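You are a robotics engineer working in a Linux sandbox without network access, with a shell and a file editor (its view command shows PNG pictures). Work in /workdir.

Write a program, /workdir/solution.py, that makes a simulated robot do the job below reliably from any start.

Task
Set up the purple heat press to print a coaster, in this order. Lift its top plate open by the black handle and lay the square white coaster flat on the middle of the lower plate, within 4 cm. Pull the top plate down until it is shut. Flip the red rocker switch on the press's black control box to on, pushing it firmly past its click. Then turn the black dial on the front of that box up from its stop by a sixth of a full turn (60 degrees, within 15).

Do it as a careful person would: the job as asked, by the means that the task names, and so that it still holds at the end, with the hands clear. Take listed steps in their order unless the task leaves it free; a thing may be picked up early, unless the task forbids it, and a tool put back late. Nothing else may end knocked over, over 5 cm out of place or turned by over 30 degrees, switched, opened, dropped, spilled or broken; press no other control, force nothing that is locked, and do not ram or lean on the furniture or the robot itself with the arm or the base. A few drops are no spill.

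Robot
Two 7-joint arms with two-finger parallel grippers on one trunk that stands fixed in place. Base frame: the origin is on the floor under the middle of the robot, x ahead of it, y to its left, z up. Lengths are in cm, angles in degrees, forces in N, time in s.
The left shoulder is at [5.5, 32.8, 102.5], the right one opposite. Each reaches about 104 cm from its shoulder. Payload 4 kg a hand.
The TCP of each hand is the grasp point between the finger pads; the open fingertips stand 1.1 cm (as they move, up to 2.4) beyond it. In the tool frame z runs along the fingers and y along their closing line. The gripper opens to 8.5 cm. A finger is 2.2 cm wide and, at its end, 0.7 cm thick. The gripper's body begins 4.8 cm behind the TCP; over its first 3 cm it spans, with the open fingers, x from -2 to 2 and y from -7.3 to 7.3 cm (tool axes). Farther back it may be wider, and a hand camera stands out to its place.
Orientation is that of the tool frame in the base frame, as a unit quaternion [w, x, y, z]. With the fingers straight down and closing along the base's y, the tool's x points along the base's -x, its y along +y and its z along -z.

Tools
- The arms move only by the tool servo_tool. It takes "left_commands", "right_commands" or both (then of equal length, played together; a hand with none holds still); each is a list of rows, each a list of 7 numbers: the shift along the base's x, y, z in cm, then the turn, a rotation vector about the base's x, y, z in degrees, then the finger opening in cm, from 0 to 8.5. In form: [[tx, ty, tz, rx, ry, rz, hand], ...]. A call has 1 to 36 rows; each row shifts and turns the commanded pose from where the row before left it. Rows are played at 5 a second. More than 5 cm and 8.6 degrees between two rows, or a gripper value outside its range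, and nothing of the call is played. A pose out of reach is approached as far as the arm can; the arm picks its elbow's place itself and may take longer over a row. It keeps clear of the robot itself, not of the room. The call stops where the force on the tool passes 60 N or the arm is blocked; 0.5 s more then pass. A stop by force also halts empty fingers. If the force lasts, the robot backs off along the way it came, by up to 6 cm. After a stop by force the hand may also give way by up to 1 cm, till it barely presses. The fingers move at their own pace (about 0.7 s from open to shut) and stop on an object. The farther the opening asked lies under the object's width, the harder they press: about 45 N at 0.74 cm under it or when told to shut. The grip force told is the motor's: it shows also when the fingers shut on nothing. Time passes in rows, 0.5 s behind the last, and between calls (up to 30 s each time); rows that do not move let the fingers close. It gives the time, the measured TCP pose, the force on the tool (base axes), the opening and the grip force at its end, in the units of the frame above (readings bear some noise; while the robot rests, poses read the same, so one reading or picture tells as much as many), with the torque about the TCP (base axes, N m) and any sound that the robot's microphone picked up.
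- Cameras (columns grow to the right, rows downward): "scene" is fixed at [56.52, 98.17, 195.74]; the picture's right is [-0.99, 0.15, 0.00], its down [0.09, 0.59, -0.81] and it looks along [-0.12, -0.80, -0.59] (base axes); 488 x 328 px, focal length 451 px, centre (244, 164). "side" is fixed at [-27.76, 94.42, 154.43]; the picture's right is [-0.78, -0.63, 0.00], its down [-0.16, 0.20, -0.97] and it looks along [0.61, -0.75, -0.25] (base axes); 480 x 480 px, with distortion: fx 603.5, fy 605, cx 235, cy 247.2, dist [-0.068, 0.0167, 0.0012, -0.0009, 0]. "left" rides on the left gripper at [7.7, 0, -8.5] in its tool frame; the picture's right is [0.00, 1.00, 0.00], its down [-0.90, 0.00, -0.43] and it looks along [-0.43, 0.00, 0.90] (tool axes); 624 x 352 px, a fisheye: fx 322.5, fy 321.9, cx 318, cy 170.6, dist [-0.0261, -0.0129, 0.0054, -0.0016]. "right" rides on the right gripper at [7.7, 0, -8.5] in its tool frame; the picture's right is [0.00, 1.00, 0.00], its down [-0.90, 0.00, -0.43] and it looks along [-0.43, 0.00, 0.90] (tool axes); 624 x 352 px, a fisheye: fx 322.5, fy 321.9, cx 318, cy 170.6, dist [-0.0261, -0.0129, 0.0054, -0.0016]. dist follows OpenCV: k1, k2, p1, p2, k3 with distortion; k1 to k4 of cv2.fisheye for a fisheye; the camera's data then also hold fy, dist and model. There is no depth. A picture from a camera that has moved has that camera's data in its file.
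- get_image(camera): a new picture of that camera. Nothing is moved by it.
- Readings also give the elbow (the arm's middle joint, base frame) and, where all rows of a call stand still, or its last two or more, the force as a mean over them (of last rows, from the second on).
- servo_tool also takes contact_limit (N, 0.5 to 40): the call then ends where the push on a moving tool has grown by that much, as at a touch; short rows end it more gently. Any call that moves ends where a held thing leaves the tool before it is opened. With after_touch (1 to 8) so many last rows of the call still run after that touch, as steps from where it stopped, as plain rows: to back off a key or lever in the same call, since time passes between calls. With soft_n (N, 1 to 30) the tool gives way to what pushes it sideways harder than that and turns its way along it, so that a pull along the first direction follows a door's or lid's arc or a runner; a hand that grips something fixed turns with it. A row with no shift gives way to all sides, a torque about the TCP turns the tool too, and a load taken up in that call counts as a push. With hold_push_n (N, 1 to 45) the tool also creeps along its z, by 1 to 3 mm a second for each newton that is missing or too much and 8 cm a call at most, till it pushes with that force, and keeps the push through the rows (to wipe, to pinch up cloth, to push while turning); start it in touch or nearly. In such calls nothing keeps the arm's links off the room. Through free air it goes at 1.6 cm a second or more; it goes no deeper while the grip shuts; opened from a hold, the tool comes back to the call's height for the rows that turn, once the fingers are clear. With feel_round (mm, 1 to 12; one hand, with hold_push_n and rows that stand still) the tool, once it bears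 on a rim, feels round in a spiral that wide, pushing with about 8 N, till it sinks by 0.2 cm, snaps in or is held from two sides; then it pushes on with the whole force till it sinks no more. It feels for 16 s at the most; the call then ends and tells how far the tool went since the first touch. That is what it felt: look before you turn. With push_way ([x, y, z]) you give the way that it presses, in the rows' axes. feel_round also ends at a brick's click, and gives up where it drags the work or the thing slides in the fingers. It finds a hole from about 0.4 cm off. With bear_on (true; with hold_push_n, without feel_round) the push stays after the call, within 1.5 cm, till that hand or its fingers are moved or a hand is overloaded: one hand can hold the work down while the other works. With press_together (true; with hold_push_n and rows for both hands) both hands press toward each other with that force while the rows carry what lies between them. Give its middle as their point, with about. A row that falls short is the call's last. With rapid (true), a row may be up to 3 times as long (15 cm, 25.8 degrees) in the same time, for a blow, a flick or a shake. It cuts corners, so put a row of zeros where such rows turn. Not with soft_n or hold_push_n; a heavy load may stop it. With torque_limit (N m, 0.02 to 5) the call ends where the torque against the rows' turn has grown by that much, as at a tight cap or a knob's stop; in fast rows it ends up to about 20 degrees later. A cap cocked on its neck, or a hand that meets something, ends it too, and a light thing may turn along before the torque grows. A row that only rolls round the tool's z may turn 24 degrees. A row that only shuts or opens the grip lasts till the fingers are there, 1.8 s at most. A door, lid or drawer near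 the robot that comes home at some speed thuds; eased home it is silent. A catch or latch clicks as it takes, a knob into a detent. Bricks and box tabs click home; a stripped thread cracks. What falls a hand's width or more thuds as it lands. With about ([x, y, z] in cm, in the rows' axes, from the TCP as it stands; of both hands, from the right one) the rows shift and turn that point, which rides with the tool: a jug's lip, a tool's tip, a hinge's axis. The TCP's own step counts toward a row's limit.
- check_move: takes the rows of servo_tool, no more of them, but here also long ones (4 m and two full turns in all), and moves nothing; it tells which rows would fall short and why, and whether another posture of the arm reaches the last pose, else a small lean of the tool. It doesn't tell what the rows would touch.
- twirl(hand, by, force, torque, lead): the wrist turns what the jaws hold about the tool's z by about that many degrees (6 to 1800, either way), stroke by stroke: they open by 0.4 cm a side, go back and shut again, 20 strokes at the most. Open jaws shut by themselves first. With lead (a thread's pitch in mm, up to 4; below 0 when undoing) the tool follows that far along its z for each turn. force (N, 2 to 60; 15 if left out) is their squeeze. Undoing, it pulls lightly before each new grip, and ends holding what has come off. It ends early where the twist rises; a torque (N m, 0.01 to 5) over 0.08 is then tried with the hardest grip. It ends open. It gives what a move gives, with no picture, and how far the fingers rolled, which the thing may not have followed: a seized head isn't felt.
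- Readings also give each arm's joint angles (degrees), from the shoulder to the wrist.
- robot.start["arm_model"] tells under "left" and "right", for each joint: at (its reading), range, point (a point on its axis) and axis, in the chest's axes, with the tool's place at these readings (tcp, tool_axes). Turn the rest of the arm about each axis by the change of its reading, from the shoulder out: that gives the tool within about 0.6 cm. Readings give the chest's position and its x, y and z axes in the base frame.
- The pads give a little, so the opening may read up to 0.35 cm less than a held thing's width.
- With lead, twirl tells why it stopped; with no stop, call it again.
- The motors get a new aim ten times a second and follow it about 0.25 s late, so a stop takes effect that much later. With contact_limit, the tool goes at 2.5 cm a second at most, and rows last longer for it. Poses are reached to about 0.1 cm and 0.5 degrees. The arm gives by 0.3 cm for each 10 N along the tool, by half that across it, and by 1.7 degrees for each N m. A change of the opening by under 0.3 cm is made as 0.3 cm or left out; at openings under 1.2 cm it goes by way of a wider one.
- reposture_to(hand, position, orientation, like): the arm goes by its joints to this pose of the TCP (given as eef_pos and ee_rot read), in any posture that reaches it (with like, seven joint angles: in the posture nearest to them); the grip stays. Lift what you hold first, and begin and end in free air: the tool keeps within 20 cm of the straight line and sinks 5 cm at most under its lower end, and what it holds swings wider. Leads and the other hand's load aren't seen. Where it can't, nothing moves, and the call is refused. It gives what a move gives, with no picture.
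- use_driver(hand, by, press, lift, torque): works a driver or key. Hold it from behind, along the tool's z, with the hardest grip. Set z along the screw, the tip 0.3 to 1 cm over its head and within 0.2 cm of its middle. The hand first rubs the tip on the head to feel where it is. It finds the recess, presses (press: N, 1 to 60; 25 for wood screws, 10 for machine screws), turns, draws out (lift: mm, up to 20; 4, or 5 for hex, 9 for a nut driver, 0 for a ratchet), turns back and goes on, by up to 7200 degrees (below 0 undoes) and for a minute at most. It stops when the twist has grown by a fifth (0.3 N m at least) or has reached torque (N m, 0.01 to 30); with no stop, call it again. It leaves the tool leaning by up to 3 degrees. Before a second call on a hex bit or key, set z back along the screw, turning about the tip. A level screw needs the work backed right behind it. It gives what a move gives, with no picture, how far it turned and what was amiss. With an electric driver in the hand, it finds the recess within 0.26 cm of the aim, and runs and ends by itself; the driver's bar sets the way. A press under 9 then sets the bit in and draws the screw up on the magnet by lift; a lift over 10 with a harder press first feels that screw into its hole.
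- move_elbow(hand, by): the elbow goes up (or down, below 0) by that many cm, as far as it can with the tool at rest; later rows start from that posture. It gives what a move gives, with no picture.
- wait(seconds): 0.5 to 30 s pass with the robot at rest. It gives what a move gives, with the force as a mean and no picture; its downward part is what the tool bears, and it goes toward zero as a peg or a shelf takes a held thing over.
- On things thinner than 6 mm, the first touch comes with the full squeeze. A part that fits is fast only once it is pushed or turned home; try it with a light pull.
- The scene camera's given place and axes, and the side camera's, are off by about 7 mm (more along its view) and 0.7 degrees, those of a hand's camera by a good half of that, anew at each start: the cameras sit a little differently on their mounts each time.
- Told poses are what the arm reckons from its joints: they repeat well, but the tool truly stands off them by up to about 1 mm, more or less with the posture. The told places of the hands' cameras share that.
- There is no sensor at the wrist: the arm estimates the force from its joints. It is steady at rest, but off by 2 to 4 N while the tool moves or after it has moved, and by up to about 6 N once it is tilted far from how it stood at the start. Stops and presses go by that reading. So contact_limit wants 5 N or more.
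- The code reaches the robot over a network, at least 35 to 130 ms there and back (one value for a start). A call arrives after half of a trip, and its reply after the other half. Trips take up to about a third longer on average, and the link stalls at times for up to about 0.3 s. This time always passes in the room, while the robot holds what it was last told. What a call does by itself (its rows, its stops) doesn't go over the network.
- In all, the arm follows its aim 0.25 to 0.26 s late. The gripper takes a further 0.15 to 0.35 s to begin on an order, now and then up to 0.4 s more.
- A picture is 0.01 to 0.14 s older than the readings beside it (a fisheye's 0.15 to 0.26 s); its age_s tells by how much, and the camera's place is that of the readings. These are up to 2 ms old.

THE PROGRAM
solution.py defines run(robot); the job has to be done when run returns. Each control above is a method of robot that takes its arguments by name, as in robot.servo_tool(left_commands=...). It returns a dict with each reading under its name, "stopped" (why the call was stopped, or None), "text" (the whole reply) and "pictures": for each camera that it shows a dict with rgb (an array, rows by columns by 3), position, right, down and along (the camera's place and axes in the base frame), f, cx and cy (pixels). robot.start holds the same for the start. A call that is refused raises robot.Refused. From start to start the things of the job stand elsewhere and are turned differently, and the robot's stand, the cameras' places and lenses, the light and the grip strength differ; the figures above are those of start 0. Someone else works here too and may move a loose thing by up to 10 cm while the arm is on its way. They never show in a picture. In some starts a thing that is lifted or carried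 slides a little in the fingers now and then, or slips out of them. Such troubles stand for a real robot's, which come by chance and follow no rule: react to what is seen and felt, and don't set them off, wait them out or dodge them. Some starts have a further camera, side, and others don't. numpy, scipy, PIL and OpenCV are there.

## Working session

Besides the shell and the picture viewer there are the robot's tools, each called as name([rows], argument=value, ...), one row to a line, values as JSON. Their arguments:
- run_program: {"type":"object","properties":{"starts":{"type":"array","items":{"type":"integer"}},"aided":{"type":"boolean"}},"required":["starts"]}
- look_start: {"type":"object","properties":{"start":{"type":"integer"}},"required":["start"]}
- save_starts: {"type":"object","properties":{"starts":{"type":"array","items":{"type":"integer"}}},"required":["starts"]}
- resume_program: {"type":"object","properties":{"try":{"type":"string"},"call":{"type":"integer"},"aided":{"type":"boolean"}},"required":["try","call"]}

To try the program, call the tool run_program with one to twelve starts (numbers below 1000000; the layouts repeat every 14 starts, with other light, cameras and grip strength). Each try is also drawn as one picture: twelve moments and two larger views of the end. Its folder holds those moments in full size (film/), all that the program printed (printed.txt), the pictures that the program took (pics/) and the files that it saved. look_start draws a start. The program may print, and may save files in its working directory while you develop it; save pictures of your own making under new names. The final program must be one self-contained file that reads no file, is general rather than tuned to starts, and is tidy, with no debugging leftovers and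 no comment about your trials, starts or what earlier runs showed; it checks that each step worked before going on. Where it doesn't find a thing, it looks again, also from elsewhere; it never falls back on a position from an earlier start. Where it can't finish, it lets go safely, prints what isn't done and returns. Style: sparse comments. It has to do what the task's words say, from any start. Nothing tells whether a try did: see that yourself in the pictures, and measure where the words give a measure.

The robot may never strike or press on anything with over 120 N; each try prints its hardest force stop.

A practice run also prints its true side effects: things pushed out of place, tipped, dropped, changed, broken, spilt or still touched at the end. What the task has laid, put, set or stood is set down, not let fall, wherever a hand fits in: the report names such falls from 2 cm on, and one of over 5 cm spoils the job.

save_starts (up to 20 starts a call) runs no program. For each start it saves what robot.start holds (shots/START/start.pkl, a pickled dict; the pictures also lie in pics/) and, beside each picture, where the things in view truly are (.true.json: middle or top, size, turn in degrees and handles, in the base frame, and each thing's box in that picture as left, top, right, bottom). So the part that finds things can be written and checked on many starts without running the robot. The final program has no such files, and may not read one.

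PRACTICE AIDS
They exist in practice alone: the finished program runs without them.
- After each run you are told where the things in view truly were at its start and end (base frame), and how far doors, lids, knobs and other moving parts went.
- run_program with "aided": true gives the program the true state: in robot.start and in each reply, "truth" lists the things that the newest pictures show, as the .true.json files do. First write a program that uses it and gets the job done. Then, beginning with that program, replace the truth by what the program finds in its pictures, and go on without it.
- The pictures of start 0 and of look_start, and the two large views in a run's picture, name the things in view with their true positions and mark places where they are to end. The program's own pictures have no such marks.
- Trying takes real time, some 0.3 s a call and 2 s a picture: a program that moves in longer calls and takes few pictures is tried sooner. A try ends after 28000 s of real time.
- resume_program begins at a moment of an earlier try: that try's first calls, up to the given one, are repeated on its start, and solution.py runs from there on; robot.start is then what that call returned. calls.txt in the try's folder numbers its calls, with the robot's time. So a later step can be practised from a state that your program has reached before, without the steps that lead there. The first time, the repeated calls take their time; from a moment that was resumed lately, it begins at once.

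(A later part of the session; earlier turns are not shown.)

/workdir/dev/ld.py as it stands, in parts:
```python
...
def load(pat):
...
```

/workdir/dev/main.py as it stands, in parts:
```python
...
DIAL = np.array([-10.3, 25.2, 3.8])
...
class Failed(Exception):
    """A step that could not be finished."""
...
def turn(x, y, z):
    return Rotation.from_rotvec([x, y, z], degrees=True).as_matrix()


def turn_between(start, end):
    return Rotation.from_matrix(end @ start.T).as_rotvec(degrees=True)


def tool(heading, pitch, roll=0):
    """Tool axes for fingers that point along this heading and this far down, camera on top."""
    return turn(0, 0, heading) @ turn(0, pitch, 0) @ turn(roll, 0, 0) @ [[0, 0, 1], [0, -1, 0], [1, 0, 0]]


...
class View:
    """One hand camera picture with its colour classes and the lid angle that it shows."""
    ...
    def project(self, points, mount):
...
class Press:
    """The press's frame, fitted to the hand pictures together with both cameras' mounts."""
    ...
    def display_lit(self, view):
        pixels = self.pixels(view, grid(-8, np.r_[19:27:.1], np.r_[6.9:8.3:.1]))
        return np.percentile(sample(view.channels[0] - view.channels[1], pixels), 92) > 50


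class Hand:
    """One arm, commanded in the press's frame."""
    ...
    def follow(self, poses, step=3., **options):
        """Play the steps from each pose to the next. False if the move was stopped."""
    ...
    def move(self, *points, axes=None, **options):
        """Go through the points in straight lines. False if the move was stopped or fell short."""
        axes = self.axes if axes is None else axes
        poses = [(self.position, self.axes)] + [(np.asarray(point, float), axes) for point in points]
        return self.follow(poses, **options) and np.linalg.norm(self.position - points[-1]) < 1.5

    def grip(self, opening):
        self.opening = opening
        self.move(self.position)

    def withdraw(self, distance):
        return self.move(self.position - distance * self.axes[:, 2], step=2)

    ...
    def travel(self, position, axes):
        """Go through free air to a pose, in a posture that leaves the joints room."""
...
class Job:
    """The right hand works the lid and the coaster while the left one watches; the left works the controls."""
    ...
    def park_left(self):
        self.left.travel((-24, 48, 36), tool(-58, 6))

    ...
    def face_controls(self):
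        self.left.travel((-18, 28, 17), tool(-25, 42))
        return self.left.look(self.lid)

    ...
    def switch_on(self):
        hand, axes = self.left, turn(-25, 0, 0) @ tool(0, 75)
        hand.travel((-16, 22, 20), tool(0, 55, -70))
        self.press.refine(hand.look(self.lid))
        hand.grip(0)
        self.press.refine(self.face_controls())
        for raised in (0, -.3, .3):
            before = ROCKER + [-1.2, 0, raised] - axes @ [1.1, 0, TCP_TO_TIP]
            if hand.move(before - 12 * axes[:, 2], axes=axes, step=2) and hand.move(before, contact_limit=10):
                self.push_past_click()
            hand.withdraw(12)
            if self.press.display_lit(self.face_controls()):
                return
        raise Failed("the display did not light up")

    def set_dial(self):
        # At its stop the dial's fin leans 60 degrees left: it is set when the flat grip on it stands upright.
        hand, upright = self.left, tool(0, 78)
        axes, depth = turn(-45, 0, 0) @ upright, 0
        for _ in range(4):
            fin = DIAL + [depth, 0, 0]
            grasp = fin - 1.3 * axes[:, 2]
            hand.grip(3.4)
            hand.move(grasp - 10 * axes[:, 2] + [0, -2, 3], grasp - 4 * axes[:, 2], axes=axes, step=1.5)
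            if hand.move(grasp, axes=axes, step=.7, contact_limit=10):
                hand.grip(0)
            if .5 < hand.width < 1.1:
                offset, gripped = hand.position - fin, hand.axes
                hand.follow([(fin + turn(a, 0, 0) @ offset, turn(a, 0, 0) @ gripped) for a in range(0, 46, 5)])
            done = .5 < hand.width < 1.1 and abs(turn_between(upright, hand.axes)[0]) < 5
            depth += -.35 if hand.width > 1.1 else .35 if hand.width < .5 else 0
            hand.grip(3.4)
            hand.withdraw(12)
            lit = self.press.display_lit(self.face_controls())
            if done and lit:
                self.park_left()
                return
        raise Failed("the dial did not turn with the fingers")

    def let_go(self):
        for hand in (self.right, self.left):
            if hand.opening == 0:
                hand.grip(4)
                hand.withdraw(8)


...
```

```bash
cd /workdir; for s in 34 33 32; do echo == $s; grep -n "" runs/017_start$s/log.txt | sed -n '/switch_on/,$p' | cut -d: -f2- | cut -c1-200; done
```

```text
== 34
74 switch_on l rep t212 [-16.01  22.03  20.  ] f [0 0 0] w 8.52 q [  12    0  -10  108   19   42 -103]
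75 switch_on PIC left
      refine (array([66.95, -0.07, 89.84, -0.04]), 148)
76 switch_on l ser t214 [-16.08  21.99  19.98] f [ 0  1 -1] w 0.0 q [  12   -1  -10  108   19   41 -102]
77 switch_on/face_controls l rep t224 [-18.03  28.02  17.02] f [ 1 -2  0] w 0.0 q [ -7  -6   5 128 -60  30  82]
78 switch_on/face_controls PIC left
      refine (array([66.96, -0.07, 89.84, -0.06]), 156)
79 switch_on l ser t227 [-14.78  25.16  15.08] f [0 0 1] w 0.0 q [-11  13  -4  99 -30  59  17]
80 switch_on l ser t232 [-11.57  20.31   4.66] f [ 1 -2  2] w 0.0 q [ -6  24  -8 105 -34  40  20]
81 switch_on/push_past_click l ser t236 [-10.22  20.33   4.53] f [ 1 -2  2] w 0.0 q [ -5  26  -7 102 -33  41  19] heard: click stopped in row 14 (left hand): the force on the tool changed by as much a
82 switch_on/push_past_click l ser t237 [-10.24  20.32   4.56] f [-3  0  2] w 0.0 q [ -5  25  -7 102 -33  41  19]
83 switch_on/push_past_click l ser t238 [-10.23  20.33   4.57] f [-7  0  3] w 0.0 q [ -5  25  -7 102 -33  41  19]
84 switch_on/push_past_click l ser t239 [-10.21  20.33   4.58] f [-11   1   4] w 0.0 q [ -5  26  -7 102 -33  42  19]
85 switch_on/push_past_click l ser t240 [-10.2   20.33   4.58] f [-15   2   5] w 0.0 q [ -5  26  -7 101 -32  42  19]
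86 switch_on/push_past_click l ser t241 [-11.36  20.36   4.68] f [ 0 -2  1] w 0.0 q [ -6  24  -8 105 -34  40  20]
87 switch_on l ser t243 [-14.61  25.28  15.14] f [1 2 0] w 0.0 q [-11  13  -4  99 -30  58  17]
88 switch_on/face_controls l rep t247 [-18.04  28.03  16.99] f [0 0 0] w 0.0 q [-10  -5   2 128 -61  31  84]
89 switch_on/face_controls PIC left
      display_lit True
90 set_dial l ser t248 [-18.04  28.02  17.  ] f [0 0 1] w 3.39 q [-10  -6   2 128 -60  31  84]
91 set_dial l ser t252 [-11.36  28.81   7.41] f [ 1 -2  2] w 3.39 q [-18  32   6  98 -54  70  47]
92 set_dial l ser t254 [-10.66  26.48   5.42] f [ 2 -1  6] w 3.39 q [-15  33   5  99 -55  66  46] stopped in row 6 (left hand): the force on the tool changed by as much as was asked; the c
93 set_dial l ser t255 [-10.66  26.51   5.45] f [ 3 -2  6] w 3.39 q [-15  33   5  99 -55  65  47]
94 set_dial l ser t257 [-13.21  34.74  13.63] f [ 1 -2  1] w 3.39 q [-24  28   8  91 -49  81  43]
95 set_dial/face_controls l rep t260 [-17.98  27.98  17.02] f [ 1 -2  0] w 3.39 q [-14  -5  -1 128 -62  31  85]
96 set_dial/face_controls PIC left
      display_lit True
97 set_dial l ser t261 [-17.95  27.99  17.01] f [ 1 -2  0] w 3.39 q [-14  -5  -1 128 -62  31  85]
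98 set_dial l ser t264 [-11.75  28.85   7.45] f [ 2 -1  0] w 3.39 q [-18  31   5  98 -54  70  47]
99 set_dial l ser t267 [-11.1   26.72   5.47] f [ 4 -1  2] w 3.39 q [-16  33   5  99 -54  66  46] stopped in row 6 (left hand): the force on the tool changed by as much as was asked; the c
100 set_dial l ser t267 [-11.1   26.8    5.46] f [ 3 -1  4] w 3.39 q [-16  33   4  99 -54  66  47]
101 set_dial l ser t269 [-13.52  35.11  13.78] f [ 2 -2  1] w 3.39 q [-25  28   8  90 -48  82  43]
102 set_dial/face_controls l rep t273 [-18.03  27.99  17.01] f [ 0 -1 -1] w 3.39 q [-15  -5  -2 128 -62  32  85]
103 set_dial/face_controls PIC left
      display_lit True
104 set_dial l ser t274 [-18.  28.  17.] f [ 0 -1 -1] w 3.39 q [-15  -5  -2 128 -62  32  85]
105 set_dial l ser t277 [-12.08  28.84   7.42] f [ 2 -2  2] w 3.39 q [-18  31   5  99 -53  69  46]
106 set_dial l ser t279 [-11.3   26.44   5.35] f [ 4 -2  4] w 3.39 q [-16  32   4 100 -55  65  47] stopped in row 6 (left hand): the force on the tool changed by as much as was asked; the c
107 set_dial l ser t280 [-11.36  26.45   5.36] f [ 3 -3  7] w 3.39 q [-16  32   4 100 -55  65  47]
108 set_dial l ser t282 [-13.88  34.86  13.64] f [ 1 -2  0] w 3.39 q [-25  27   7  92 -48  81  44]
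109 set_dial/face_controls l rep t285 [-17.98  27.95  17.  ] f [ 0  0 -1] w 3.39 q [-15  -5  -3 128 -61  31  84]
110 set_dial/face_controls PIC left
      display_lit True
111 set_dial l ser t286 [-17.95  27.98  17.  ] f [ 0  0 -1] w 3.39 q [-15  -5  -3 128 -61  31  84]
112 set_dial l ser t290 [-12.5   28.91   7.43] f [ 2  0 -1] w 3.39 q [-19  30   5 100 -53  69  48]
113 set_dial l ser t292 [-11.69  26.64   5.27] f [ 1 -2  1] w 3.39 q [-16  32   4 101 -55  65  48] stopped in row 6 (left hand): the force on the tool changed by as much as was asked; the c
114 set_dial l ser t293 [-11.8   26.7    5.29] f [ 1 -1  1] w 3.39 q [-17  32   4 101 -56  65  49]
115 set_dial l ser t295 [-14.33  34.94  13.56] f [ 2 -1  2] w 3.39 q [-25  27   8  92 -48  81  44]
116 set_dial/face_controls l rep t298 [-18.03  28.    17.02] f [ 1 -1 -1] w 3.39 q [-15  -5  -2 128 -62  31  84]
117 set_dial/face_controls PIC left
      display_lit True
== 33
77 switch_on l rep t211 [-16.02  22.01  20.03] f [ 2 -1  2] w 8.53 q [  44    6   -6  101   33   54 -135]
78 switch_on PIC left
      refine (array([ 61.82, -14.89,  89.95,   0.03]), 143)
79 switch_on l ser t214 [-16.05  21.99  19.9 ] f [3 0 1] w 0.0 q [  44    6   -6  101   34   54 -136]
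80 switch_on/face_controls l rep t220 [-18.02  28.    17.01] f [2 0 2] w 0.0 q [ 31 -10   0 131  21  12 -24]
81 switch_on/face_controls PIC left
      refine (array([ 61.83, -14.88,  89.96,   0.01]), 131)
82 switch_on l ser t223 [-14.63  25.21  15.13] f [ 1 -1  0] w 0.0 q [ 39   7  25 106 -30  49  -2]
83 switch_on l ser t228 [-11.73  20.37   4.58] f [ 2 -1  1] w 0.0 q [ 36  21  18 110 -44  34  10]
84 switch_on/push_past_click l ser t232 [-10.09  20.33   4.55] f [-2  0  0] w 0.0 q [ 34  23  18 107 -44  35  11] heard: click stopped in row 14 (left hand): the force on the tool changed by as much a
85 switch_on/push_past_click l ser t233 [-10.08  20.33   4.55] f [-5  0  1] w 0.0 q [ 34  23  18 107 -44  36  11]
86 switch_on/push_past_click l ser t234 [-10.07  20.34   4.56] f [-9  1  2] w 0.0 q [ 34  23  18 107 -44  36  10]
87 switch_on/push_past_click l ser t235 [-10.06  20.32   4.54] f [-13   3   3] w 0.0 q [ 34  23  18 106 -44  36  10]
88 switch_on/push_past_click l ser t236 [-11.25  20.41   4.53] f [1 0 1] w 0.0 q [ 35  21  17 109 -44  34  10]
89 switch_on l ser t238 [-14.52  25.3   15.06] f [2 1 0] w 0.0 q [ 36   8  22 106 -30  49  -2]
90 switch_on/face_controls l rep t242 [-18.03  28.02  17.05] f [2 2 2] w 0.0 q [ 28 -10  -2 131  19  12 -23]
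91 switch_on/face_controls PIC left
      display_lit True
92 set_dial l ser t243 [-18.02  27.99  17.02] f [2 0 3] w 3.4 q [ 30 -10   0 131  18  12 -21]
93 set_dial l ser t247 [-11.33  28.9    7.41] f [ 0 -1  1] w 3.4 q [ 37  32  58 115 -77  78  53]
94 set_dial l ser t250 [-10.52  26.31   5.37] f [ 1 -1  4] w 3.4 q [ 39  34  56 114 -80  76  52] stopped in row 6 (left hand): the force on the tool changed by as much as was asked; the c
95 set_dial l ser t251 [-10.57  26.44   5.37] f [ 1 -1  7] w 3.4 q [ 39  34  56 114 -80  76  53]
96 set_dial l ser t253 [-13.18  34.59  13.5 ] f [ 0 -1 -1] w 3.4 q [ 33  23  62 111 -66  84  49]
97 set_dial/face_controls l rep t259 [-18.03  28.02  16.98] f [3 0 1] w 3.4 q [ 28 -10  -2 131  17  11 -21]
98 set_dial/face_controls PIC left
      display_lit True
99 set_dial l ser t260 [-18.02  28.02  16.99] f [2 0 1] w 3.4 q [ 28 -10  -2 131  17  11 -21]
100 set_dial l ser t264 [-11.66  28.8    7.41] f [-1  0  0] w 3.4 q [ 37  31  58 115 -76  77  53]
101 set_dial l ser t266 [-10.99  26.1    4.76] f [0 1 0] w 3.4 q [ 39  35  56 116 -82  76  55]
102 set_dial l ser t268 [-10.99  26.1    4.8 ] f [0 0 1] w 0.76 q [ 38  35  55 116 -82  76  55]
103 set_dial l ser t270 [-11.    25.1    5.24] f [ 1 -3  1] w 0.76 q [ 75  42  77  97 -44  65  10] heard: click
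104 set_dial l ser t272 [-10.98  25.13   5.11] f [ 3 -1  0] w 3.43 q [ 75  42  77  97 -45  65  11]
105 set_dial l ser t273 [-13.45  25.12  16.86] f [ 2  0 -1] w 3.43 q [ 82  34  86  86 -35  79   3]
106 set_dial/face_controls l rep t278 [-17.96  28.04  16.97] f [2 2 2] w 3.43 q [ 30 -10  -1 131  21  12 -24]
107 set_dial/face_controls PIC left
      display_lit True
108 set_dial/park_left l rep t287 [-23.99  48.02  36.01] f [-1  0  0] w 3.43 q [-55   4   5 115 -70 111 124]
== 32
77 switch_on l rep t222 [-16.01  21.95  20.04] f [-1  1 -2] w 8.53 q [  31   -4   -4  110   27   47 -120]
78 switch_on PIC left
      refine (array([61.81, -5.12, 89.94, -0.08]), 155)
79 switch_on l ser t224 [-16.06  21.96  19.97] f [-1  1 -2] w 0.0 q [  31   -4   -4  110   27   47 -120]
80 switch_on/face_controls l rep t234 [-17.98  28.01  17.  ] f [-2  0 -1] w 0.0 q [  4 -14   3 134 -50  22  65]
81 switch_on/face_controls PIC left
      refine (array([61.82, -5.12, 89.94, -0.07]), 142)
82 switch_on l ser t237 [-14.77  25.19  15.14] f [-3  1 -1] w 0.0 q [-10   6 -12 107 -28  54  10]
83 switch_on l ser t242 [-11.72  20.34   4.54] f [-2  1  2] w 0.0 q [ -4  19 -15 113 -31  33  12]
84 switch_on/push_past_click l ser t246 [-10.1   20.36   4.53] f [-3  0 -2] w 0.0 q [ -4  21 -14 110 -30  34  12] heard: click stopped in row 14 (left hand): the force on the tool changed by as much a
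85 switch_on/push_past_click l ser t247 [-10.09  20.36   4.54] f [-6  1 -1] w 0.0 q [ -4  21 -14 110 -30  34  11]
86 switch_on/push_past_click l ser t248 [-10.08  20.35   4.53] f [-9  2  0] w 0.0 q [ -4  21 -14 110 -30  34  11]
87 switch_on/push_past_click l ser t249 [-10.06  20.33   4.5 ] f [-13   1   1] w 0.0 q [ -4  21 -14 110 -30  35  11]
88 switch_on/push_past_click l ser t250 [-10.05  20.33   4.51] f [-16   2   1] w 0.0 q [ -3  21 -14 109 -30  35  11]
89 switch_on/push_past_click l ser t251 [-11.28  20.35   4.6 ] f [0 0 1] w 0.0 q [ -4  19 -15 112 -31  33  12]
90 switch_on l ser t253 [-14.41  25.32  15.09] f [-1 -1 -2] w 0.0 q [-10   6 -11 106 -28  54  10]
91 switch_on/face_controls l rep t257 [-17.96  27.99  17.  ] f [ 1 -1 -1] w 0.0 q [  2 -14   1 134 -51  23  66]
92 switch_on/face_controls PIC left
      display_lit True
93 set_dial l ser t258 [-17.95  27.98  17.02] f [ 0 -1  0] w 3.38 q [  2 -14   0 134 -50  23  65]
94 set_dial l ser t262 [-11.48  28.8    7.39] f [-1  0  0] w 3.38 q [-10  24  12 111 -59  66  51]
95 set_dial l ser t264 [-10.6   26.27   4.83] f [0 4 2] w 3.38 q [ -7  28  10 112 -62  61  53]
96 set_dial l ser t266 [-10.59  26.13   4.81] f [0 1 0] w 0.76 q [ -7  28  10 111 -62  61  52]
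97 set_dial l ser t268 [-10.61  25.24   5.21] f [-3  3  3] w 0.76 q [ 37  20  26 103  -8  47  -9] heard: click
98 set_dial l ser t269 [-10.59  25.24   5.1 ] f [-1  1  1] w 3.46 q [ 37  21  26 103  -8  47  -9]
99 set_dial l ser t271 [-13.1   25.17  16.93] f [-1  0 -2] w 3.46 q [ 41  11  26  92  -2  66 -15]
100 set_dial/face_controls l rep t276 [-18.    27.97  17.01] f [ 0  1 -1] w 3.46 q [  4 -14   2 134 -50  22  64]
101 set_dial/face_controls PIC left
      display_lit True
102 set_dial/park_left l rep t282 [-24.01  48.07  36.03] f [-1  0 -1] w 3.46 q [-67  15   0 101 -67 118 124]
```

View /workdir/runs/017_start34/film.png

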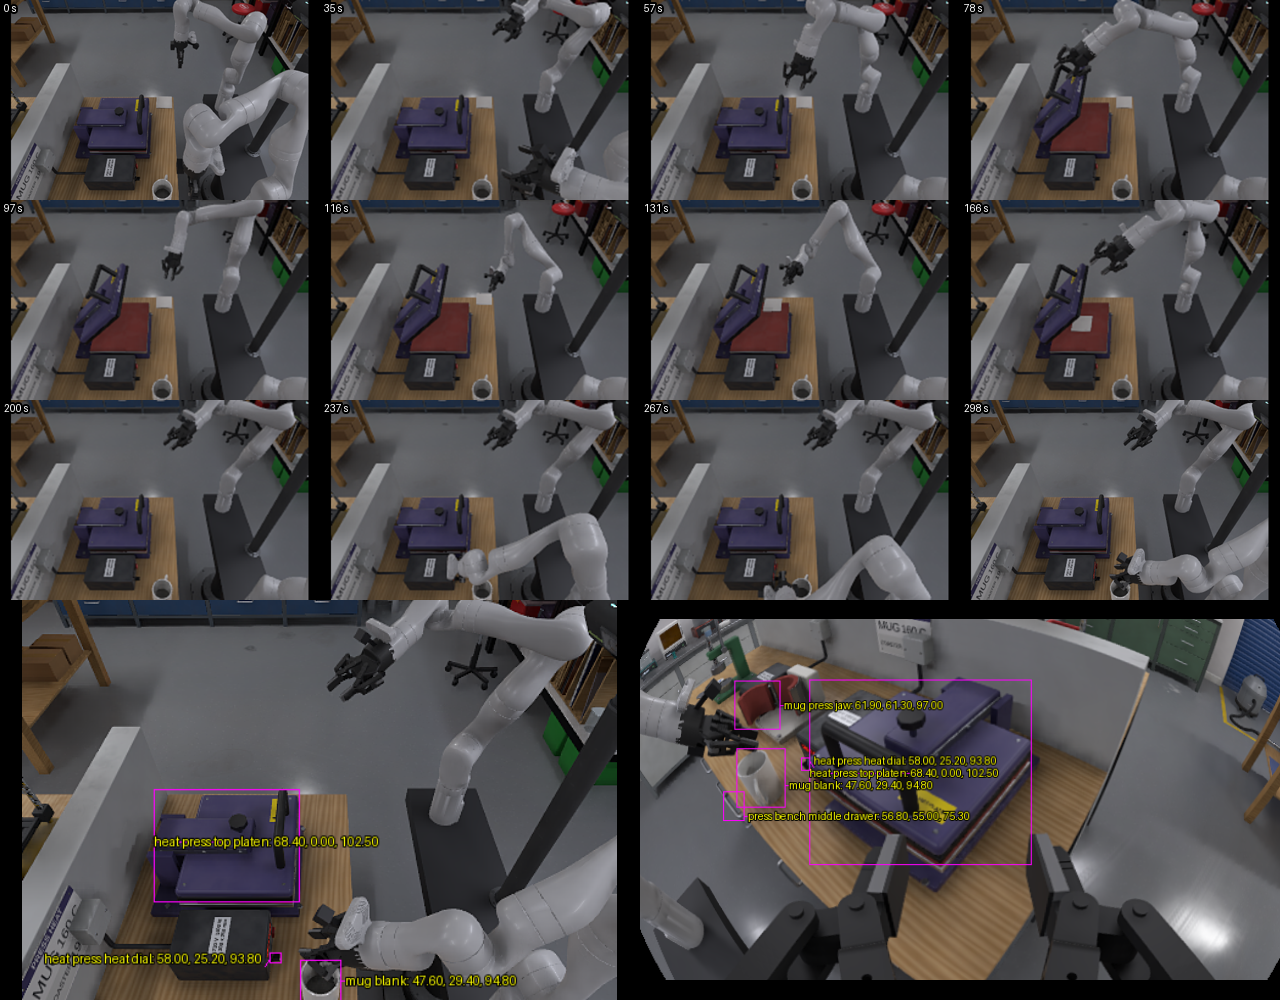

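```bash
cd /workdir
sed -n 88,96p runs/017_start34/calls.txt | cut -c1-150; python3 - <<'E'
import json,glob
for s in range(14):
    f=sorted(glob.glob(f'/workdir/shots/{s}/pics/*scene*.true.json'))
    if not f: print(s,'none'); continue
    d=json.load(open(f[0])); d=d if isinstance(d,list) else d.get('things',d)
    P=[t for t in d if 'top platen' in t['name']][0]
    for t in d:
        if t['name']=='mug blank':
            print(s, round(t['centre'][0]-P['centre'][0]+1.4,1), round(t['centre'][1]-P['centre'][1],1), t if s==6 else '')
E
cat > dev/x9.py <<'E'

def run(robot):
    P = Press(); P.state[:3] = 67, 0, 90
    L, R = Hand(robot, "left", P), Hand(robot, "right", P)
    L.opening = 3.4; R.opening = 8.5
    axes = turn(-45, 0, 0) @ tool(0, 78)
    grasp = DIAL - 1.3 * axes[:, 2]
    L.move(grasp - 1.6 * axes[:, 2], axes=axes, step=.5)
    print(L.position, L.force)
    R.travel((-24, 2, 16), tool(75, 0))
    robot.get_image(camera="right")
    R.travel((-34, 12, 12), tool(35, -12))
    robot.get_image(camera="right")
    robot.get_image(camera="scene")
    robot.get_image(camera="left")
E
cat dev/main.py dev/x9.py > solution.py
```

```text
88 246.8 s reposture_to
89 246.8 s get_image
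90 248.1 s servo_tool
91 251.5 s servo_tool
92 254.0 s servo_tool
93 254.7 s servo_tool
94 256.7 s servo_tool
95 260.0 s reposture_to
96 260.1 s get_image
0 -20.0 40.6 
1 -20.0 48.0 
2 -20.0 46.7 
3 -20.0 26.2 
4 -20.0 26.8 
5 -20.0 28.9 
6 -20.0 29.9 {'name': 'mug blank', 'centre': [47.0, 29.9, 94.8], 'size': [11.3, 7.8, 9.5], 'yaw': -90.0, 'tilt': 0, 'foot_top_z': [90.0, 99.5], 'box': [242, 268, 273, 316]}
7 -20.0 18.6 
8 -20.0 46.5 
9 -20.0 25.1 
10 -20.0 16.6 
11 -20.0 52.1 
12 -20.0 47.0 
13 -20.0 37.7 
```

resume_program(try="017_start34", call=91)

```text
start 34: the program crashed; ended at 260 s after 5 calls; force stops 0; side effects: none; picture: runs/018_start34/film.png
truly, at the start (base frame, cm): heat press top platen middle [68.4, 0.0, 102.4], turned to -0.0 degrees (shut 0.0, open 50.0); coaster blank middle [45.8, -23.3, 90.2], turned 89.0 degrees; heat press power switch middle [58.7, 19.5, 93.8], turned to -7.0 degrees (shut -7.0, open 7.0); heat press heat dial middle [58.0, 25.2, 93.8], turned to -0.0 degrees (shut 0.0, open 120.0); mug blank middle [47.0, 29.9, 94.8], turned -90.0 degrees; mug press jaw middle [61.9, 61.3, 97.0], turned to 80.0 degrees (shut 0.0, open 80.0)
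truly, at the end (base frame, cm): heat press top platen middle [68.4, 0.0, 102.5], turned to 0.2 degrees (shut 0.0, open 50.0); coaster blank middle [67.1, -0.4, 99.4], turned 90.0 degrees; heat press power switch middle [58.7, 19.5, 93.8], turned to 7.0 degrees (shut -7.0, open 7.0); heat press heat dial middle [58.0, 25.2, 93.8], turned to -0.0 degrees (shut 0.0, open 120.0); mug blank middle [47.0, 29.9, 94.8], turned -90.0 degrees; press bench middle drawer middle [56.8, 55.0, 75.3], slid to 0.0 (shut 0.0, open 37.4); mug press jaw middle [61.9, 61.3, 97.0], turned to 80.0 degrees (shut 0.0, open 80.0); vinyl roll middle [50.6, 15.1, 62.6], turned -92.0 degrees; vinyl roll middle [50.5, 8.2, 62.6], turned -89.0 degrees; vinyl roll middle [50.6, 1.4, 62.6], turned -92.0 degrees; mug press heat dial middle [61.0, 70.2, 93.8], turned to -0.0 degrees (shut 0.0, open 120.0); vinyl roll middle [50.6, -5.9, 62.6], turned -87.0 degrees
truly, parts that move: heat press top platen turns from 0 (shut) to 50 (open) degrees: -0 at the start, -0 to 48.9 on the way, 0.2 at the end; heat press power switch turns from -7 (shut) to 7 (open) degrees: -7 at the start, -7 to 7 on the way, 7 at the end; heat press heat dial turns from 0 (shut) to 120 (open) degrees: -0 at the start, -0 to -0 on the way, -0 at the end; mug press jaw turns from 0 (shut) to 80 (open) degrees: 80 at the start, 80 to 80 on the way, 80 at the end; mug press heat dial turns from 0 (shut) to 120 (open) degrees: -0 at the start, -0 to -0 on the way, -0 at the end; press bench middle drawer slides from 0 (shut) to 374 (open) mm: 0 at the start, 0 to 0 on the way, 0 at the end
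[-10.95  27.15   5.78] [ 1.4 -1.8  1.3]
Traceback (most recent call last):
  File "solution.py", line 686, in run
    R.travel((-34, 12, 12), tool(35, -12))
    ~~~~~~~~^^^^^^^^^^^^^^^^^^^^^^^^^^^^^^
  File "solution.py", line 399, in travel
    raise Failed(f"the {self.side} hand did not get where it was sent")
<run_path>.Failed: the right hand did not get where it was sent
```

```bash
cd /workdir; ls runs/018_start34/pics; python3 -c "
from PIL import Image; import glob
f=sorted(glob.glob('runs/018_start34/pics/*right.png'))[-1]; print(f)
Image.open(f).resize((1560,880),Image.LANCZOS).save('/tmp/a.png')"
```

```text
119_right.json
119_right.png
runs/018_start34/pics/119_right.png
```

View /tmp/a.png

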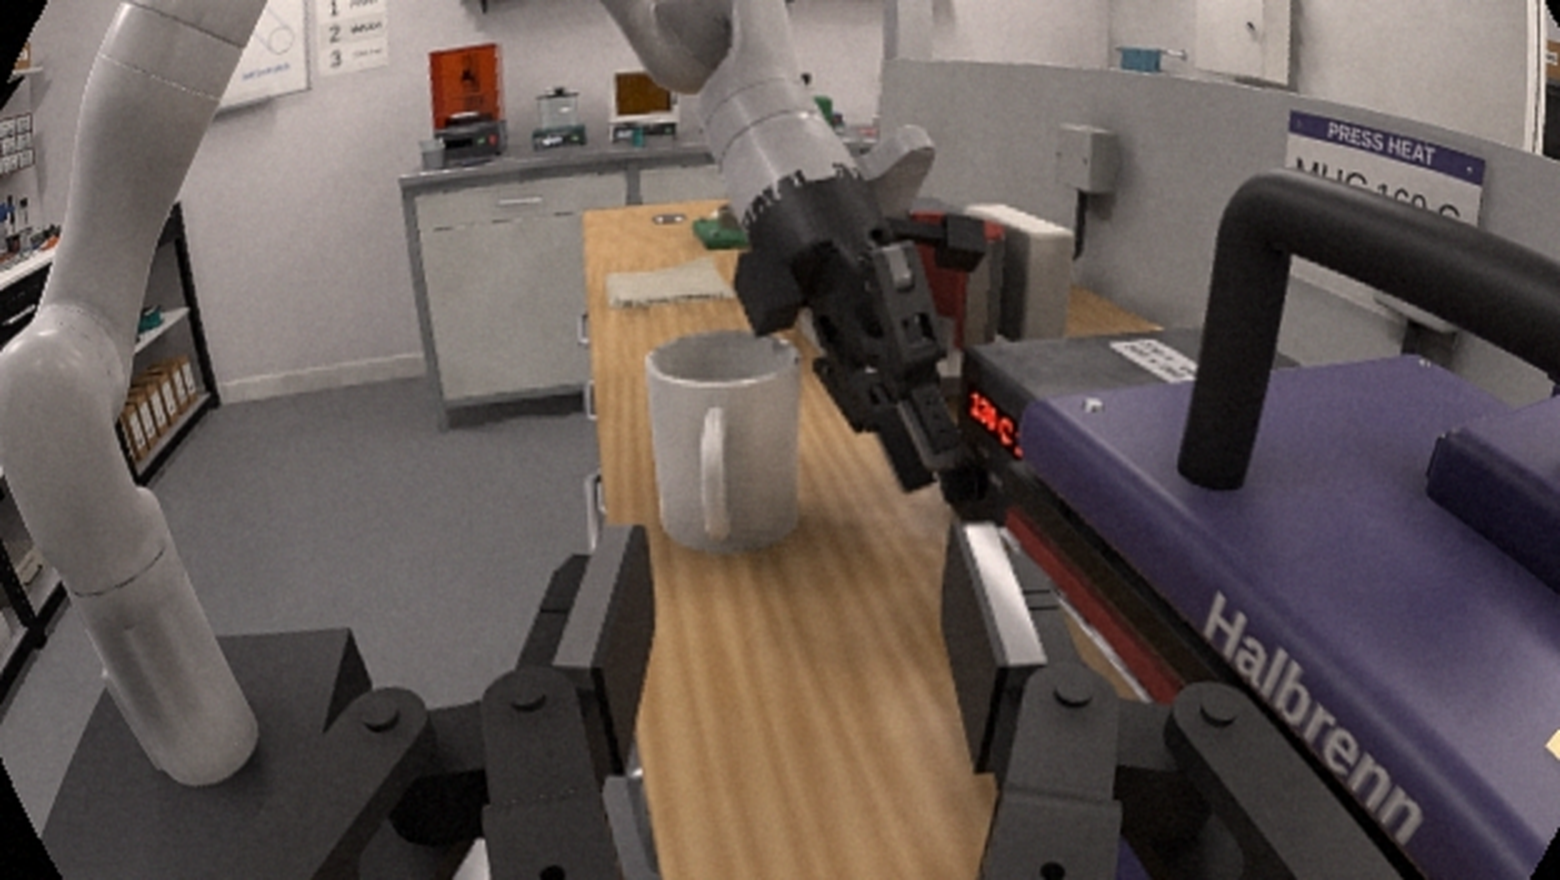

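```bash
cd /workdir/dev; cat > blk.py <<'E'
import json, numpy as np, cv2
from PIL import Image
from main import *
np.set_printoptions(precision=2,suppress=True)
p=json.load(open('../runs/018_start34/pics/119_right.json')); p['rgb']=np.array(Image.open('../runs/018_start34/pics/119_right.png').convert('RGB'))
v=View(p,'right',np.zeros(2),0)
A=turn(-45,0,0)@tool(0,78); T=np.array([-10.95,27.15,5.78])+[67,0,90]
K=5; im=cv2.resize(p['rgb'],None,fx=K,fy=K,interpolation=cv2.INTER_CUBIC)
im=np.clip(255*(im/255.)**.6,0,255).astype(np.uint8)
def px(q): return tuple(np.rint((v.project(np.array(q,float),np.zeros(6))+.5)*K-.5).astype(int).tolist())
for x in range(-8,10,2):
    cv2.line(im,px(T+A@[x,0,2]),px(T+A@[x,0,-16]),(0,255,0),1)
for z in range(2,-17,-2):
    cv2.line(im,px(T+A@[-8,0,z]),px(T+A@[8,0,z]),(255,255,0),1)
    cv2.putText(im,str(z),px(T+A@[8.3,0,z]),0,.5,(0,0,255),1)
for a in range(0,360,10): cv2.circle(im,px([47+3.9*np.cos(np.radians(a)),29.9+3.9*np.sin(np.radians(a)),99.5]),2,(255,0,0),-1)
Image.fromarray(im[200:1100,1200:2150]).save('/tmp/a.png')
print(A.T@(v.eye-T))
E
python3 blk.py
```

```text
[-17.15  36.22   7.65]
```

View /tmp/a.png

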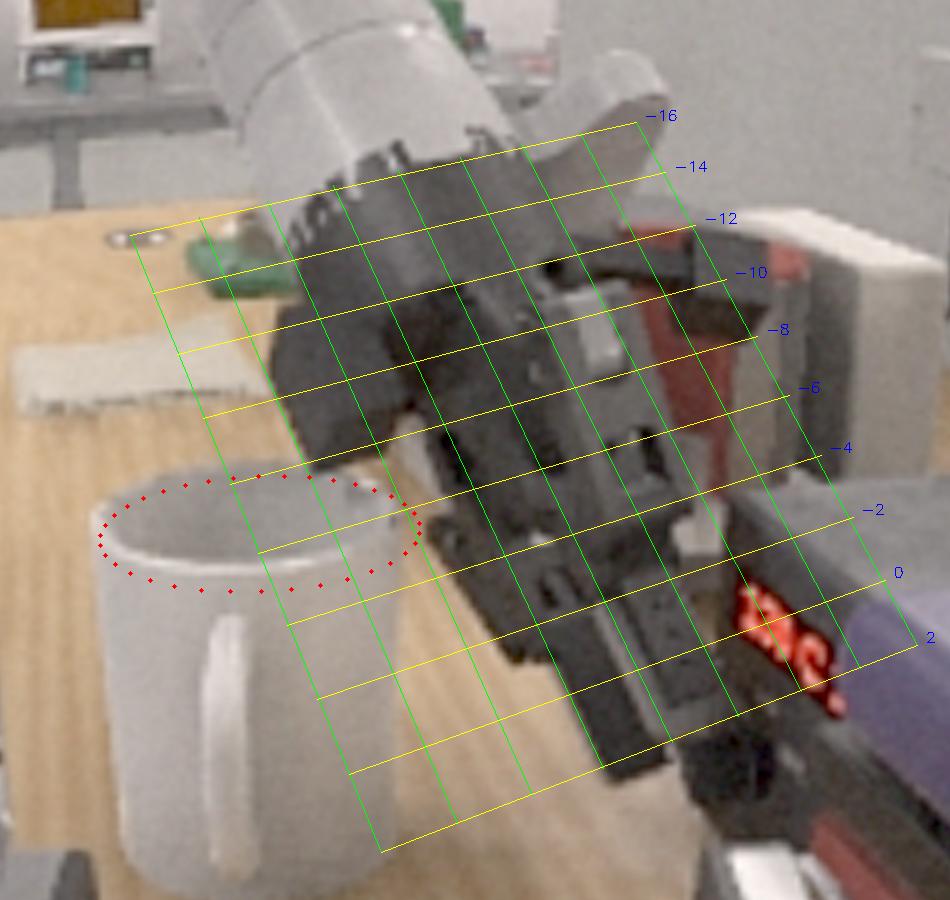

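```bash
cd /workdir/dev
python3 - <<'E'
s=open('main.py').read()
s=s.replace("turn(-25, 0, 0) @ tool(0, 75)","turn(-20, 0, 0) @ tool(0, 78)")
a=s.index("    def set_dial(self):"); b=s.index("    def let_go(self):")
new='''    def set_dial(self):
        # At its stop the dial's fin leans 60 degrees left: it is set when the flat grip on it stands upright.
        hand, upright = self.left, tool(0, 84)
        axes, depth = turn(-30, 0, 0) @ upright, 0
        for _ in range(4):
            fin = DIAL + [depth, 0, 0]
            grasp = fin - 1.5 * axes[:, 2]
            hand.grip(3.4)
            hand.move(grasp - 10 * axes[:, 2] + [-1, 0, 2], grasp - 4 * axes[:, 2], axes=axes, step=1.5)
            if hand.move(grasp, axes=axes, step=.7, contact_limit=10):
                hand.grip(0)
            if .5 < hand.width < 1.8:
                offset, gripped = hand.position - fin, hand.axes
                hand.follow([(fin + turn(a, 0, 0) @ offset, turn(a, 0, 0) @ gripped) for a in range(0, 31, 5)])
            done = .5 < hand.width < 1.1 and abs(turn_between(upright, hand.axes)[0]) < 5
            depth += -.35 if hand.width > 1.8 else .35 if hand.width < .5 else 0
            hand.grip(3.4)
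            hand.withdraw(12)
            lit = self.press.display_lit(self.face_controls())
            if done and lit:
                self.park_left()
                return
        raise Failed("the dial did not turn with the fingers")

'''
open('main.py','w').write(s[:a]+new+s[b:])
E
cat > only.py <<'E'

def _skip(s): pass
Job.open_lid = Job.place_coaster = _skip
Job.shut_lid = Job.park_right
E
cat main.py wrap.py only.py > ../solution.py
```

```text
(no output)
```

run_program(starts=[34,33,32,31,23], aided=true)

```text
start 34: the program ran to its end; ended at 117 s after 37 calls; force stops 0; side effects: none; picture: runs/019_start34/film.png
truly, at the start (base frame, cm): heat press top platen middle [68.4, 0.0, 102.4], turned to -0.0 degrees (shut 0.0, open 50.0); coaster blank middle [45.8, -23.3, 90.2], turned 89.0 degrees; heat press power switch middle [58.7, 19.5, 93.8], turned to -7.0 degrees (shut -7.0, open 7.0); heat press heat dial middle [58.0, 25.2, 93.8], turned to -0.0 degrees (shut 0.0, open 120.0); mug blank middle [47.0, 29.9, 94.8], turned -90.0 degrees; mug press jaw middle [61.9, 61.3, 97.0], turned to 80.0 degrees (shut 0.0, open 80.0)
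truly, at the end (base frame, cm): heat press top platen middle [68.4, 0.0, 102.4], turned to -0.0 degrees (shut 0.0, open 50.0); coaster blank middle [45.8, -23.3, 90.2], turned 89.0 degrees; heat press power switch middle [58.7, 19.5, 93.8], turned to 7.0 degrees (shut -7.0, open 7.0); heat press heat dial middle [58.0, 25.2, 93.8], turned to 59.6 degrees (shut 0.0, open 120.0); mug blank middle [47.0, 29.9, 94.8], turned -90.0 degrees; mug press jaw middle [61.9, 61.3, 97.0], turned to 80.0 degrees (shut 0.0, open 80.0)
truly, parts that move: heat press top platen turns from 0 (shut) to 50 (open) degrees: -0 at the start, -0 to -0 on the way, -0 at the end; heat press power switch turns from -7 (shut) to 7 (open) degrees: -7 at the start, -7 to 7 on the way, 7 at the end; heat press heat dial turns from 0 (shut) to 120 (open) degrees: -0 at the start, -0 to 59.6 on the way, 59.6 at the end; mug press jaw turns from 0 (shut) to 80 (open) degrees: 80 at the start, 80 to 80 on the way, 80 at the end; mug press heat dial turns from 0 (shut) to 120 (open) degrees: -0 at the start, -0 to -0 on the way, -0 at the end; press bench middle drawer slides from 0 (shut) to 374 (open) mm: 0 at the start, 0 to 0 on the way, 0 at the end
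The coaster is in the shut press, the switch is on and the dial is set.
calls 37 press [67.03 -0.07 89.9   0.1 ]

start 33: the program ran to its end; ended at 102 s after 37 calls; force stops 0; side effects: none; picture: runs/019_start33/film.png
truly, at the start (base frame, cm): heat press top platen middle [63.4, -15.0, 102.4], turned to -0.0 degrees (shut 0.0, open 50.0); coaster blank middle [39.5, -11.8, 90.2], turned 109.0 degrees; heat press power switch middle [53.7, 4.5, 93.8], turned to -7.0 degrees (shut -7.0, open 7.0); heat press heat dial middle [53.0, 10.2, 93.8], turned to -0.0 degrees (shut 0.0, open 120.0); mug blank middle [42.0, 13.9, 94.8], turned -90.0 degrees; mug press jaw middle [56.9, 46.3, 97.0], turned to 80.0 degrees (shut 0.0, open 80.0); mug press power switch middle [56.7, 49.5, 93.8], turned to -7.0 degrees (shut -7.0, open 7.0); mug press heat dial middle [56.0, 55.2, 93.8], turned to -0.0 degrees (shut 0.0, open 120.0); press cloth middle [44.0, 65.0, 90.3], its own corners [[50.6, 58.4, 90.1], [50.7, 59.0, 90.3], [50.3, 58.9, 90.4], [49.9, 58.5, 90.6]], 27% lying open; press bench middle drawer middle [51.8, 40.0, 75.3], slid to 0.0 (shut 0.0, open 37.4)
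truly, at the end (base frame, cm): heat press top platen middle [63.4, -15.0, 102.4], turned to -0.0 degrees (shut 0.0, open 50.0); coaster blank middle [39.5, -11.8, 90.2], turned 109.0 degrees; heat press power switch middle [53.7, 4.5, 93.8], turned to 7.0 degrees (shut -7.0, open 7.0); heat press heat dial middle [53.0, 10.2, 93.8], turned to 59.6 degrees (shut 0.0, open 120.0); mug blank middle [42.0, 13.9, 94.8], turned -90.0 degrees; mug press jaw middle [56.9, 46.3, 97.0], turned to 80.0 degrees (shut 0.0, open 80.0); mug press power switch middle [56.7, 49.5, 93.8], turned to -7.0 degrees (shut -7.0, open 7.0); mug press heat dial middle [56.0, 55.2, 93.8], turned to -0.0 degrees (shut 0.0, open 120.0)
truly, parts that move: heat press top platen turns from 0 (shut) to 50 (open) degrees: -0 at the start, -0 to -0 on the way, -0 at the end; heat press power switch turns from -7 (shut) to 7 (open) degrees: -7 at the start, -7 to 7 on the way, 7 at the end; heat press heat dial turns from 0 (shut) to 120 (open) degrees: -0 at the start, -0 to 59.6 on the way, 59.6 at the end; mug press jaw turns from 0 (shut) to 80 (open) degrees: 80 at the start, 80 to 80 on the way, 80 at the end; mug press power switch turns from -7 (shut) to 7 (open) degrees: -7 at the start, -7 to -7 on the way, -7 at the end; mug press heat dial turns from 0 (shut) to 120 (open) degrees: -0 at the start, -0 to -0 on the way, -0 at the end; press bench middle drawer slides from 0 (shut) to 374 (open) mm: 0 at the start, 0 to 0 on the way, 0 at the end
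The coaster is in the shut press, the switch is on and the dial is set.
calls 37 press [ 61.89 -14.81  90.16   0.31]

start 32: the program ran to its end; ended at 120 s after 38 calls; force stops 0; side effects: none; picture: runs/019_start32/film.png
truly, at the start (base frame, cm): heat press top platen middle [63.4, -5.0, 102.4], turned to -0.0 degrees (shut 0.0, open 50.0); coaster blank middle [40.8, -6.9, 90.2], turned 48.0 degrees; heat press power switch middle [53.7, 14.5, 93.8], turned to -7.0 degrees (shut -7.0, open 7.0); heat press heat dial middle [53.0, 20.2, 93.8], turned to -0.0 degrees (shut 0.0, open 120.0); mug blank middle [42.0, 21.8, 94.8], turned -90.0 degrees; mug press jaw middle [56.9, 56.3, 97.0], turned to 80.0 degrees (shut 0.0, open 80.0); mug press power switch middle [56.7, 59.5, 93.8], turned to -7.0 degrees (shut -7.0, open 7.0); mug press heat dial middle [56.0, 65.2, 93.8], turned to -0.0 degrees (shut 0.0, open 120.0); press bench middle drawer middle [51.8, 50.0, 75.3], slid to 0.0 (shut 0.0, open 37.4)
truly, at the end (base frame, cm): heat press top platen middle [63.4, -5.0, 102.4], turned to -0.0 degrees (shut 0.0, open 50.0); coaster blank middle [40.8, -6.9, 90.2], turned 48.0 degrees; heat press power switch middle [53.7, 14.5, 93.8], turned to 7.0 degrees (shut -7.0, open 7.0); heat press heat dial middle [53.0, 20.2, 93.8], turned to 59.7 degrees (shut 0.0, open 120.0); mug press jaw middle [56.9, 56.3, 97.0], turned to 80.0 degrees (shut 0.0, open 80.0); mug blank middle [42.0, 21.8, 94.8], turned -90.0 degrees; mug press power switch middle [56.7, 59.5, 93.8], turned to -7.0 degrees (shut -7.0, open 7.0); mug press heat dial middle [56.0, 65.2, 93.8], turned to -0.0 degrees (shut 0.0, open 120.0)
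truly, parts that move: heat press top platen turns from 0 (shut) to 50 (open) degrees: -0 at the start, -0 to -0 on the way, -0 at the end; heat press power switch turns from -7 (shut) to 7 (open) degrees: -7 at the start, -7 to 7 on the way, 7 at the end; heat press heat dial turns from 0 (shut) to 120 (open) degrees: -0 at the start, -0 to 59.7 on the way, 59.7 at the end; mug press jaw turns from 0 (shut) to 80 (open) degrees: 80 at the start, 80 to 80 on the way, 80 at the end; mug press power switch turns from -7 (shut) to 7 (open) degrees: -7 at the start, -7 to -7 on the way, -7 at the end; mug press heat dial turns from 0 (shut) to 120 (open) degrees: -0 at the start, -0 to -0 on the way, -0 at the end; press bench middle drawer slides from 0 (shut) to 374 (open) mm: 0 at the start, 0 to 0 on the way, 0 at the end
The coaster is in the shut press, the switch is on and the dial is set.
calls 38 press [61.82 -5.18 89.83 -0.15]

start 31: the program ran to its end; ended at 119 s after 37 calls; force stops 0; side effects: none; picture: runs/019_start31/film.png
truly, at the start (base frame, cm): heat press top platen middle [73.4, -5.0, 102.4], turned to -0.0 degrees (shut 0.0, open 50.0); coaster blank middle [49.6, -24.1, 90.2], turned 162.0 degrees; heat press power switch middle [63.7, 14.5, 93.8], turned to -7.0 degrees (shut -7.0, open 7.0); heat press heat dial middle [63.0, 20.2, 93.8], turned to -0.0 degrees (shut 0.0, open 120.0); mug blank middle [52.0, 21.2, 94.8], turned -90.0 degrees; mug press jaw middle [66.9, 56.3, 97.0], turned to 80.0 degrees (shut 0.0, open 80.0)
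truly, at the end (base frame, cm): heat press top platen middle [73.4, -5.0, 102.4], turned to -0.0 degrees (shut 0.0, open 50.0); coaster blank middle [49.6, -24.1, 90.2], turned 162.0 degrees; heat press power switch middle [63.7, 14.5, 93.8], turned to 7.0 degrees (shut -7.0, open 7.0); heat press heat dial middle [63.0, 20.2, 93.8], turned to 60.0 degrees (shut 0.0, open 120.0); mug press jaw middle [66.9, 56.3, 97.0], turned to 80.0 degrees (shut 0.0, open 80.0); mug blank middle [52.0, 21.2, 94.8], turned -90.0 degrees
truly, parts that move: heat press top platen turns from 0 (shut) to 50 (open) degrees: -0 at the start, -0 to -0 on the way, -0 at the end; heat press power switch turns from -7 (shut) to 7 (open) degrees: -7 at the start, -7 to 7 on the way, 7 at the end; heat press heat dial turns from 0 (shut) to 120 (open) degrees: -0 at the start, -0 to 60 on the way, 60 at the end; mug press jaw turns from 0 (shut) to 80 (open) degrees: 80 at the start, 80 to 80 on the way, 80 at the end; mug press power switch turns from -7 (shut) to 7 (open) degrees: -7 at the start, -7 to -7 on the way, -7 at the end; mug press heat dial turns from 0 (shut) to 120 (open) degrees: -0 at the start, -0 to -0 on the way, -0 at the end; press bench middle drawer slides from 0 (shut) to 374 (open) mm: 0 at the start, 0 to 0 on the way, 0 at the end
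The coaster is in the shut press, the switch is on and the dial is set.
calls 37 press [71.85 -4.93 90.04  0.02]

start 23: the program ran to its end; ended at 116 s after 38 calls; force stops 0; side effects: none; picture: runs/019_start23/film.png
truly, at the start (base frame, cm): heat press top platen middle [68.4, -10.0, 102.4], turned to -0.0 degrees (shut 0.0, open 50.0); coaster blank middle [45.0, -16.0, 90.2], turned 65.0 degrees; heat press power switch middle [58.7, 9.5, 93.8], turned to -7.0 degrees (shut -7.0, open 7.0); heat press heat dial middle [58.0, 15.2, 93.8], turned to -0.0 degrees (shut 0.0, open 120.0); mug blank middle [47.0, 15.1, 94.8], turned -90.0 degrees; mug press jaw middle [61.9, 51.3, 97.0], turned to 80.0 degrees (shut 0.0, open 80.0); mug press heat dial middle [61.0, 60.2, 93.8], turned to -0.0 degrees (shut 0.0, open 120.0); press bench middle drawer middle [56.8, 45.0, 75.3], slid to 0.0 (shut 0.0, open 37.4); press cloth middle [49.0, 70.0, 90.3], its own corners [[55.6, 63.4, 90.1], [55.7, 64.0, 90.3], [55.3, 63.9, 90.4], [54.9, 63.5, 90.6]], 27% lying open
truly, at the end (base frame, cm): heat press top platen middle [68.4, -10.0, 102.4], turned to -0.0 degrees (shut 0.0, open 50.0); coaster blank middle [45.0, -16.0, 90.2], turned 65.0 degrees; heat press power switch middle [58.7, 9.5, 93.8], turned to 7.0 degrees (shut -7.0, open 7.0); heat press heat dial middle [58.0, 15.2, 93.8], turned to 59.6 degrees (shut 0.0, open 120.0); mug press jaw middle [61.9, 51.3, 97.0], turned to 80.0 degrees (shut 0.0, open 80.0); mug blank middle [47.0, 15.1, 94.8], turned -90.0 degrees
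truly, parts that move: heat press top platen turns from 0 (shut) to 50 (open) degrees: -0 at the start, -0 to -0 on the way, -0 at the end; heat press power switch turns from -7 (shut) to 7 (open) degrees: -7 at the start, -7 to 7 on the way, 7 at the end; heat press heat dial turns from 0 (shut) to 120 (open) degrees: -0 at the start, -0 to 59.6 on the way, 59.6 at the end; mug press jaw turns from 0 (shut) to 80 (open) degrees: 80 at the start, 80 to 80 on the way, 80 at the end; mug press heat dial turns from 0 (shut) to 120 (open) degrees: -0 at the start, -0 to -0 on the way, -0 at the end; press bench middle drawer slides from 0 (shut) to 374 (open) mm: 0 at the start, 0 to 0 on the way, 0 at the end; mug press power switch turns from -7 (shut) to 7 (open) degrees: -7 at the start, -7 to -7 on the way, -7 at the end
The coaster is in the shut press, the switch is on and the dial is set.
calls 38 press [ 66.9  -10.    90.03   0.02]
```

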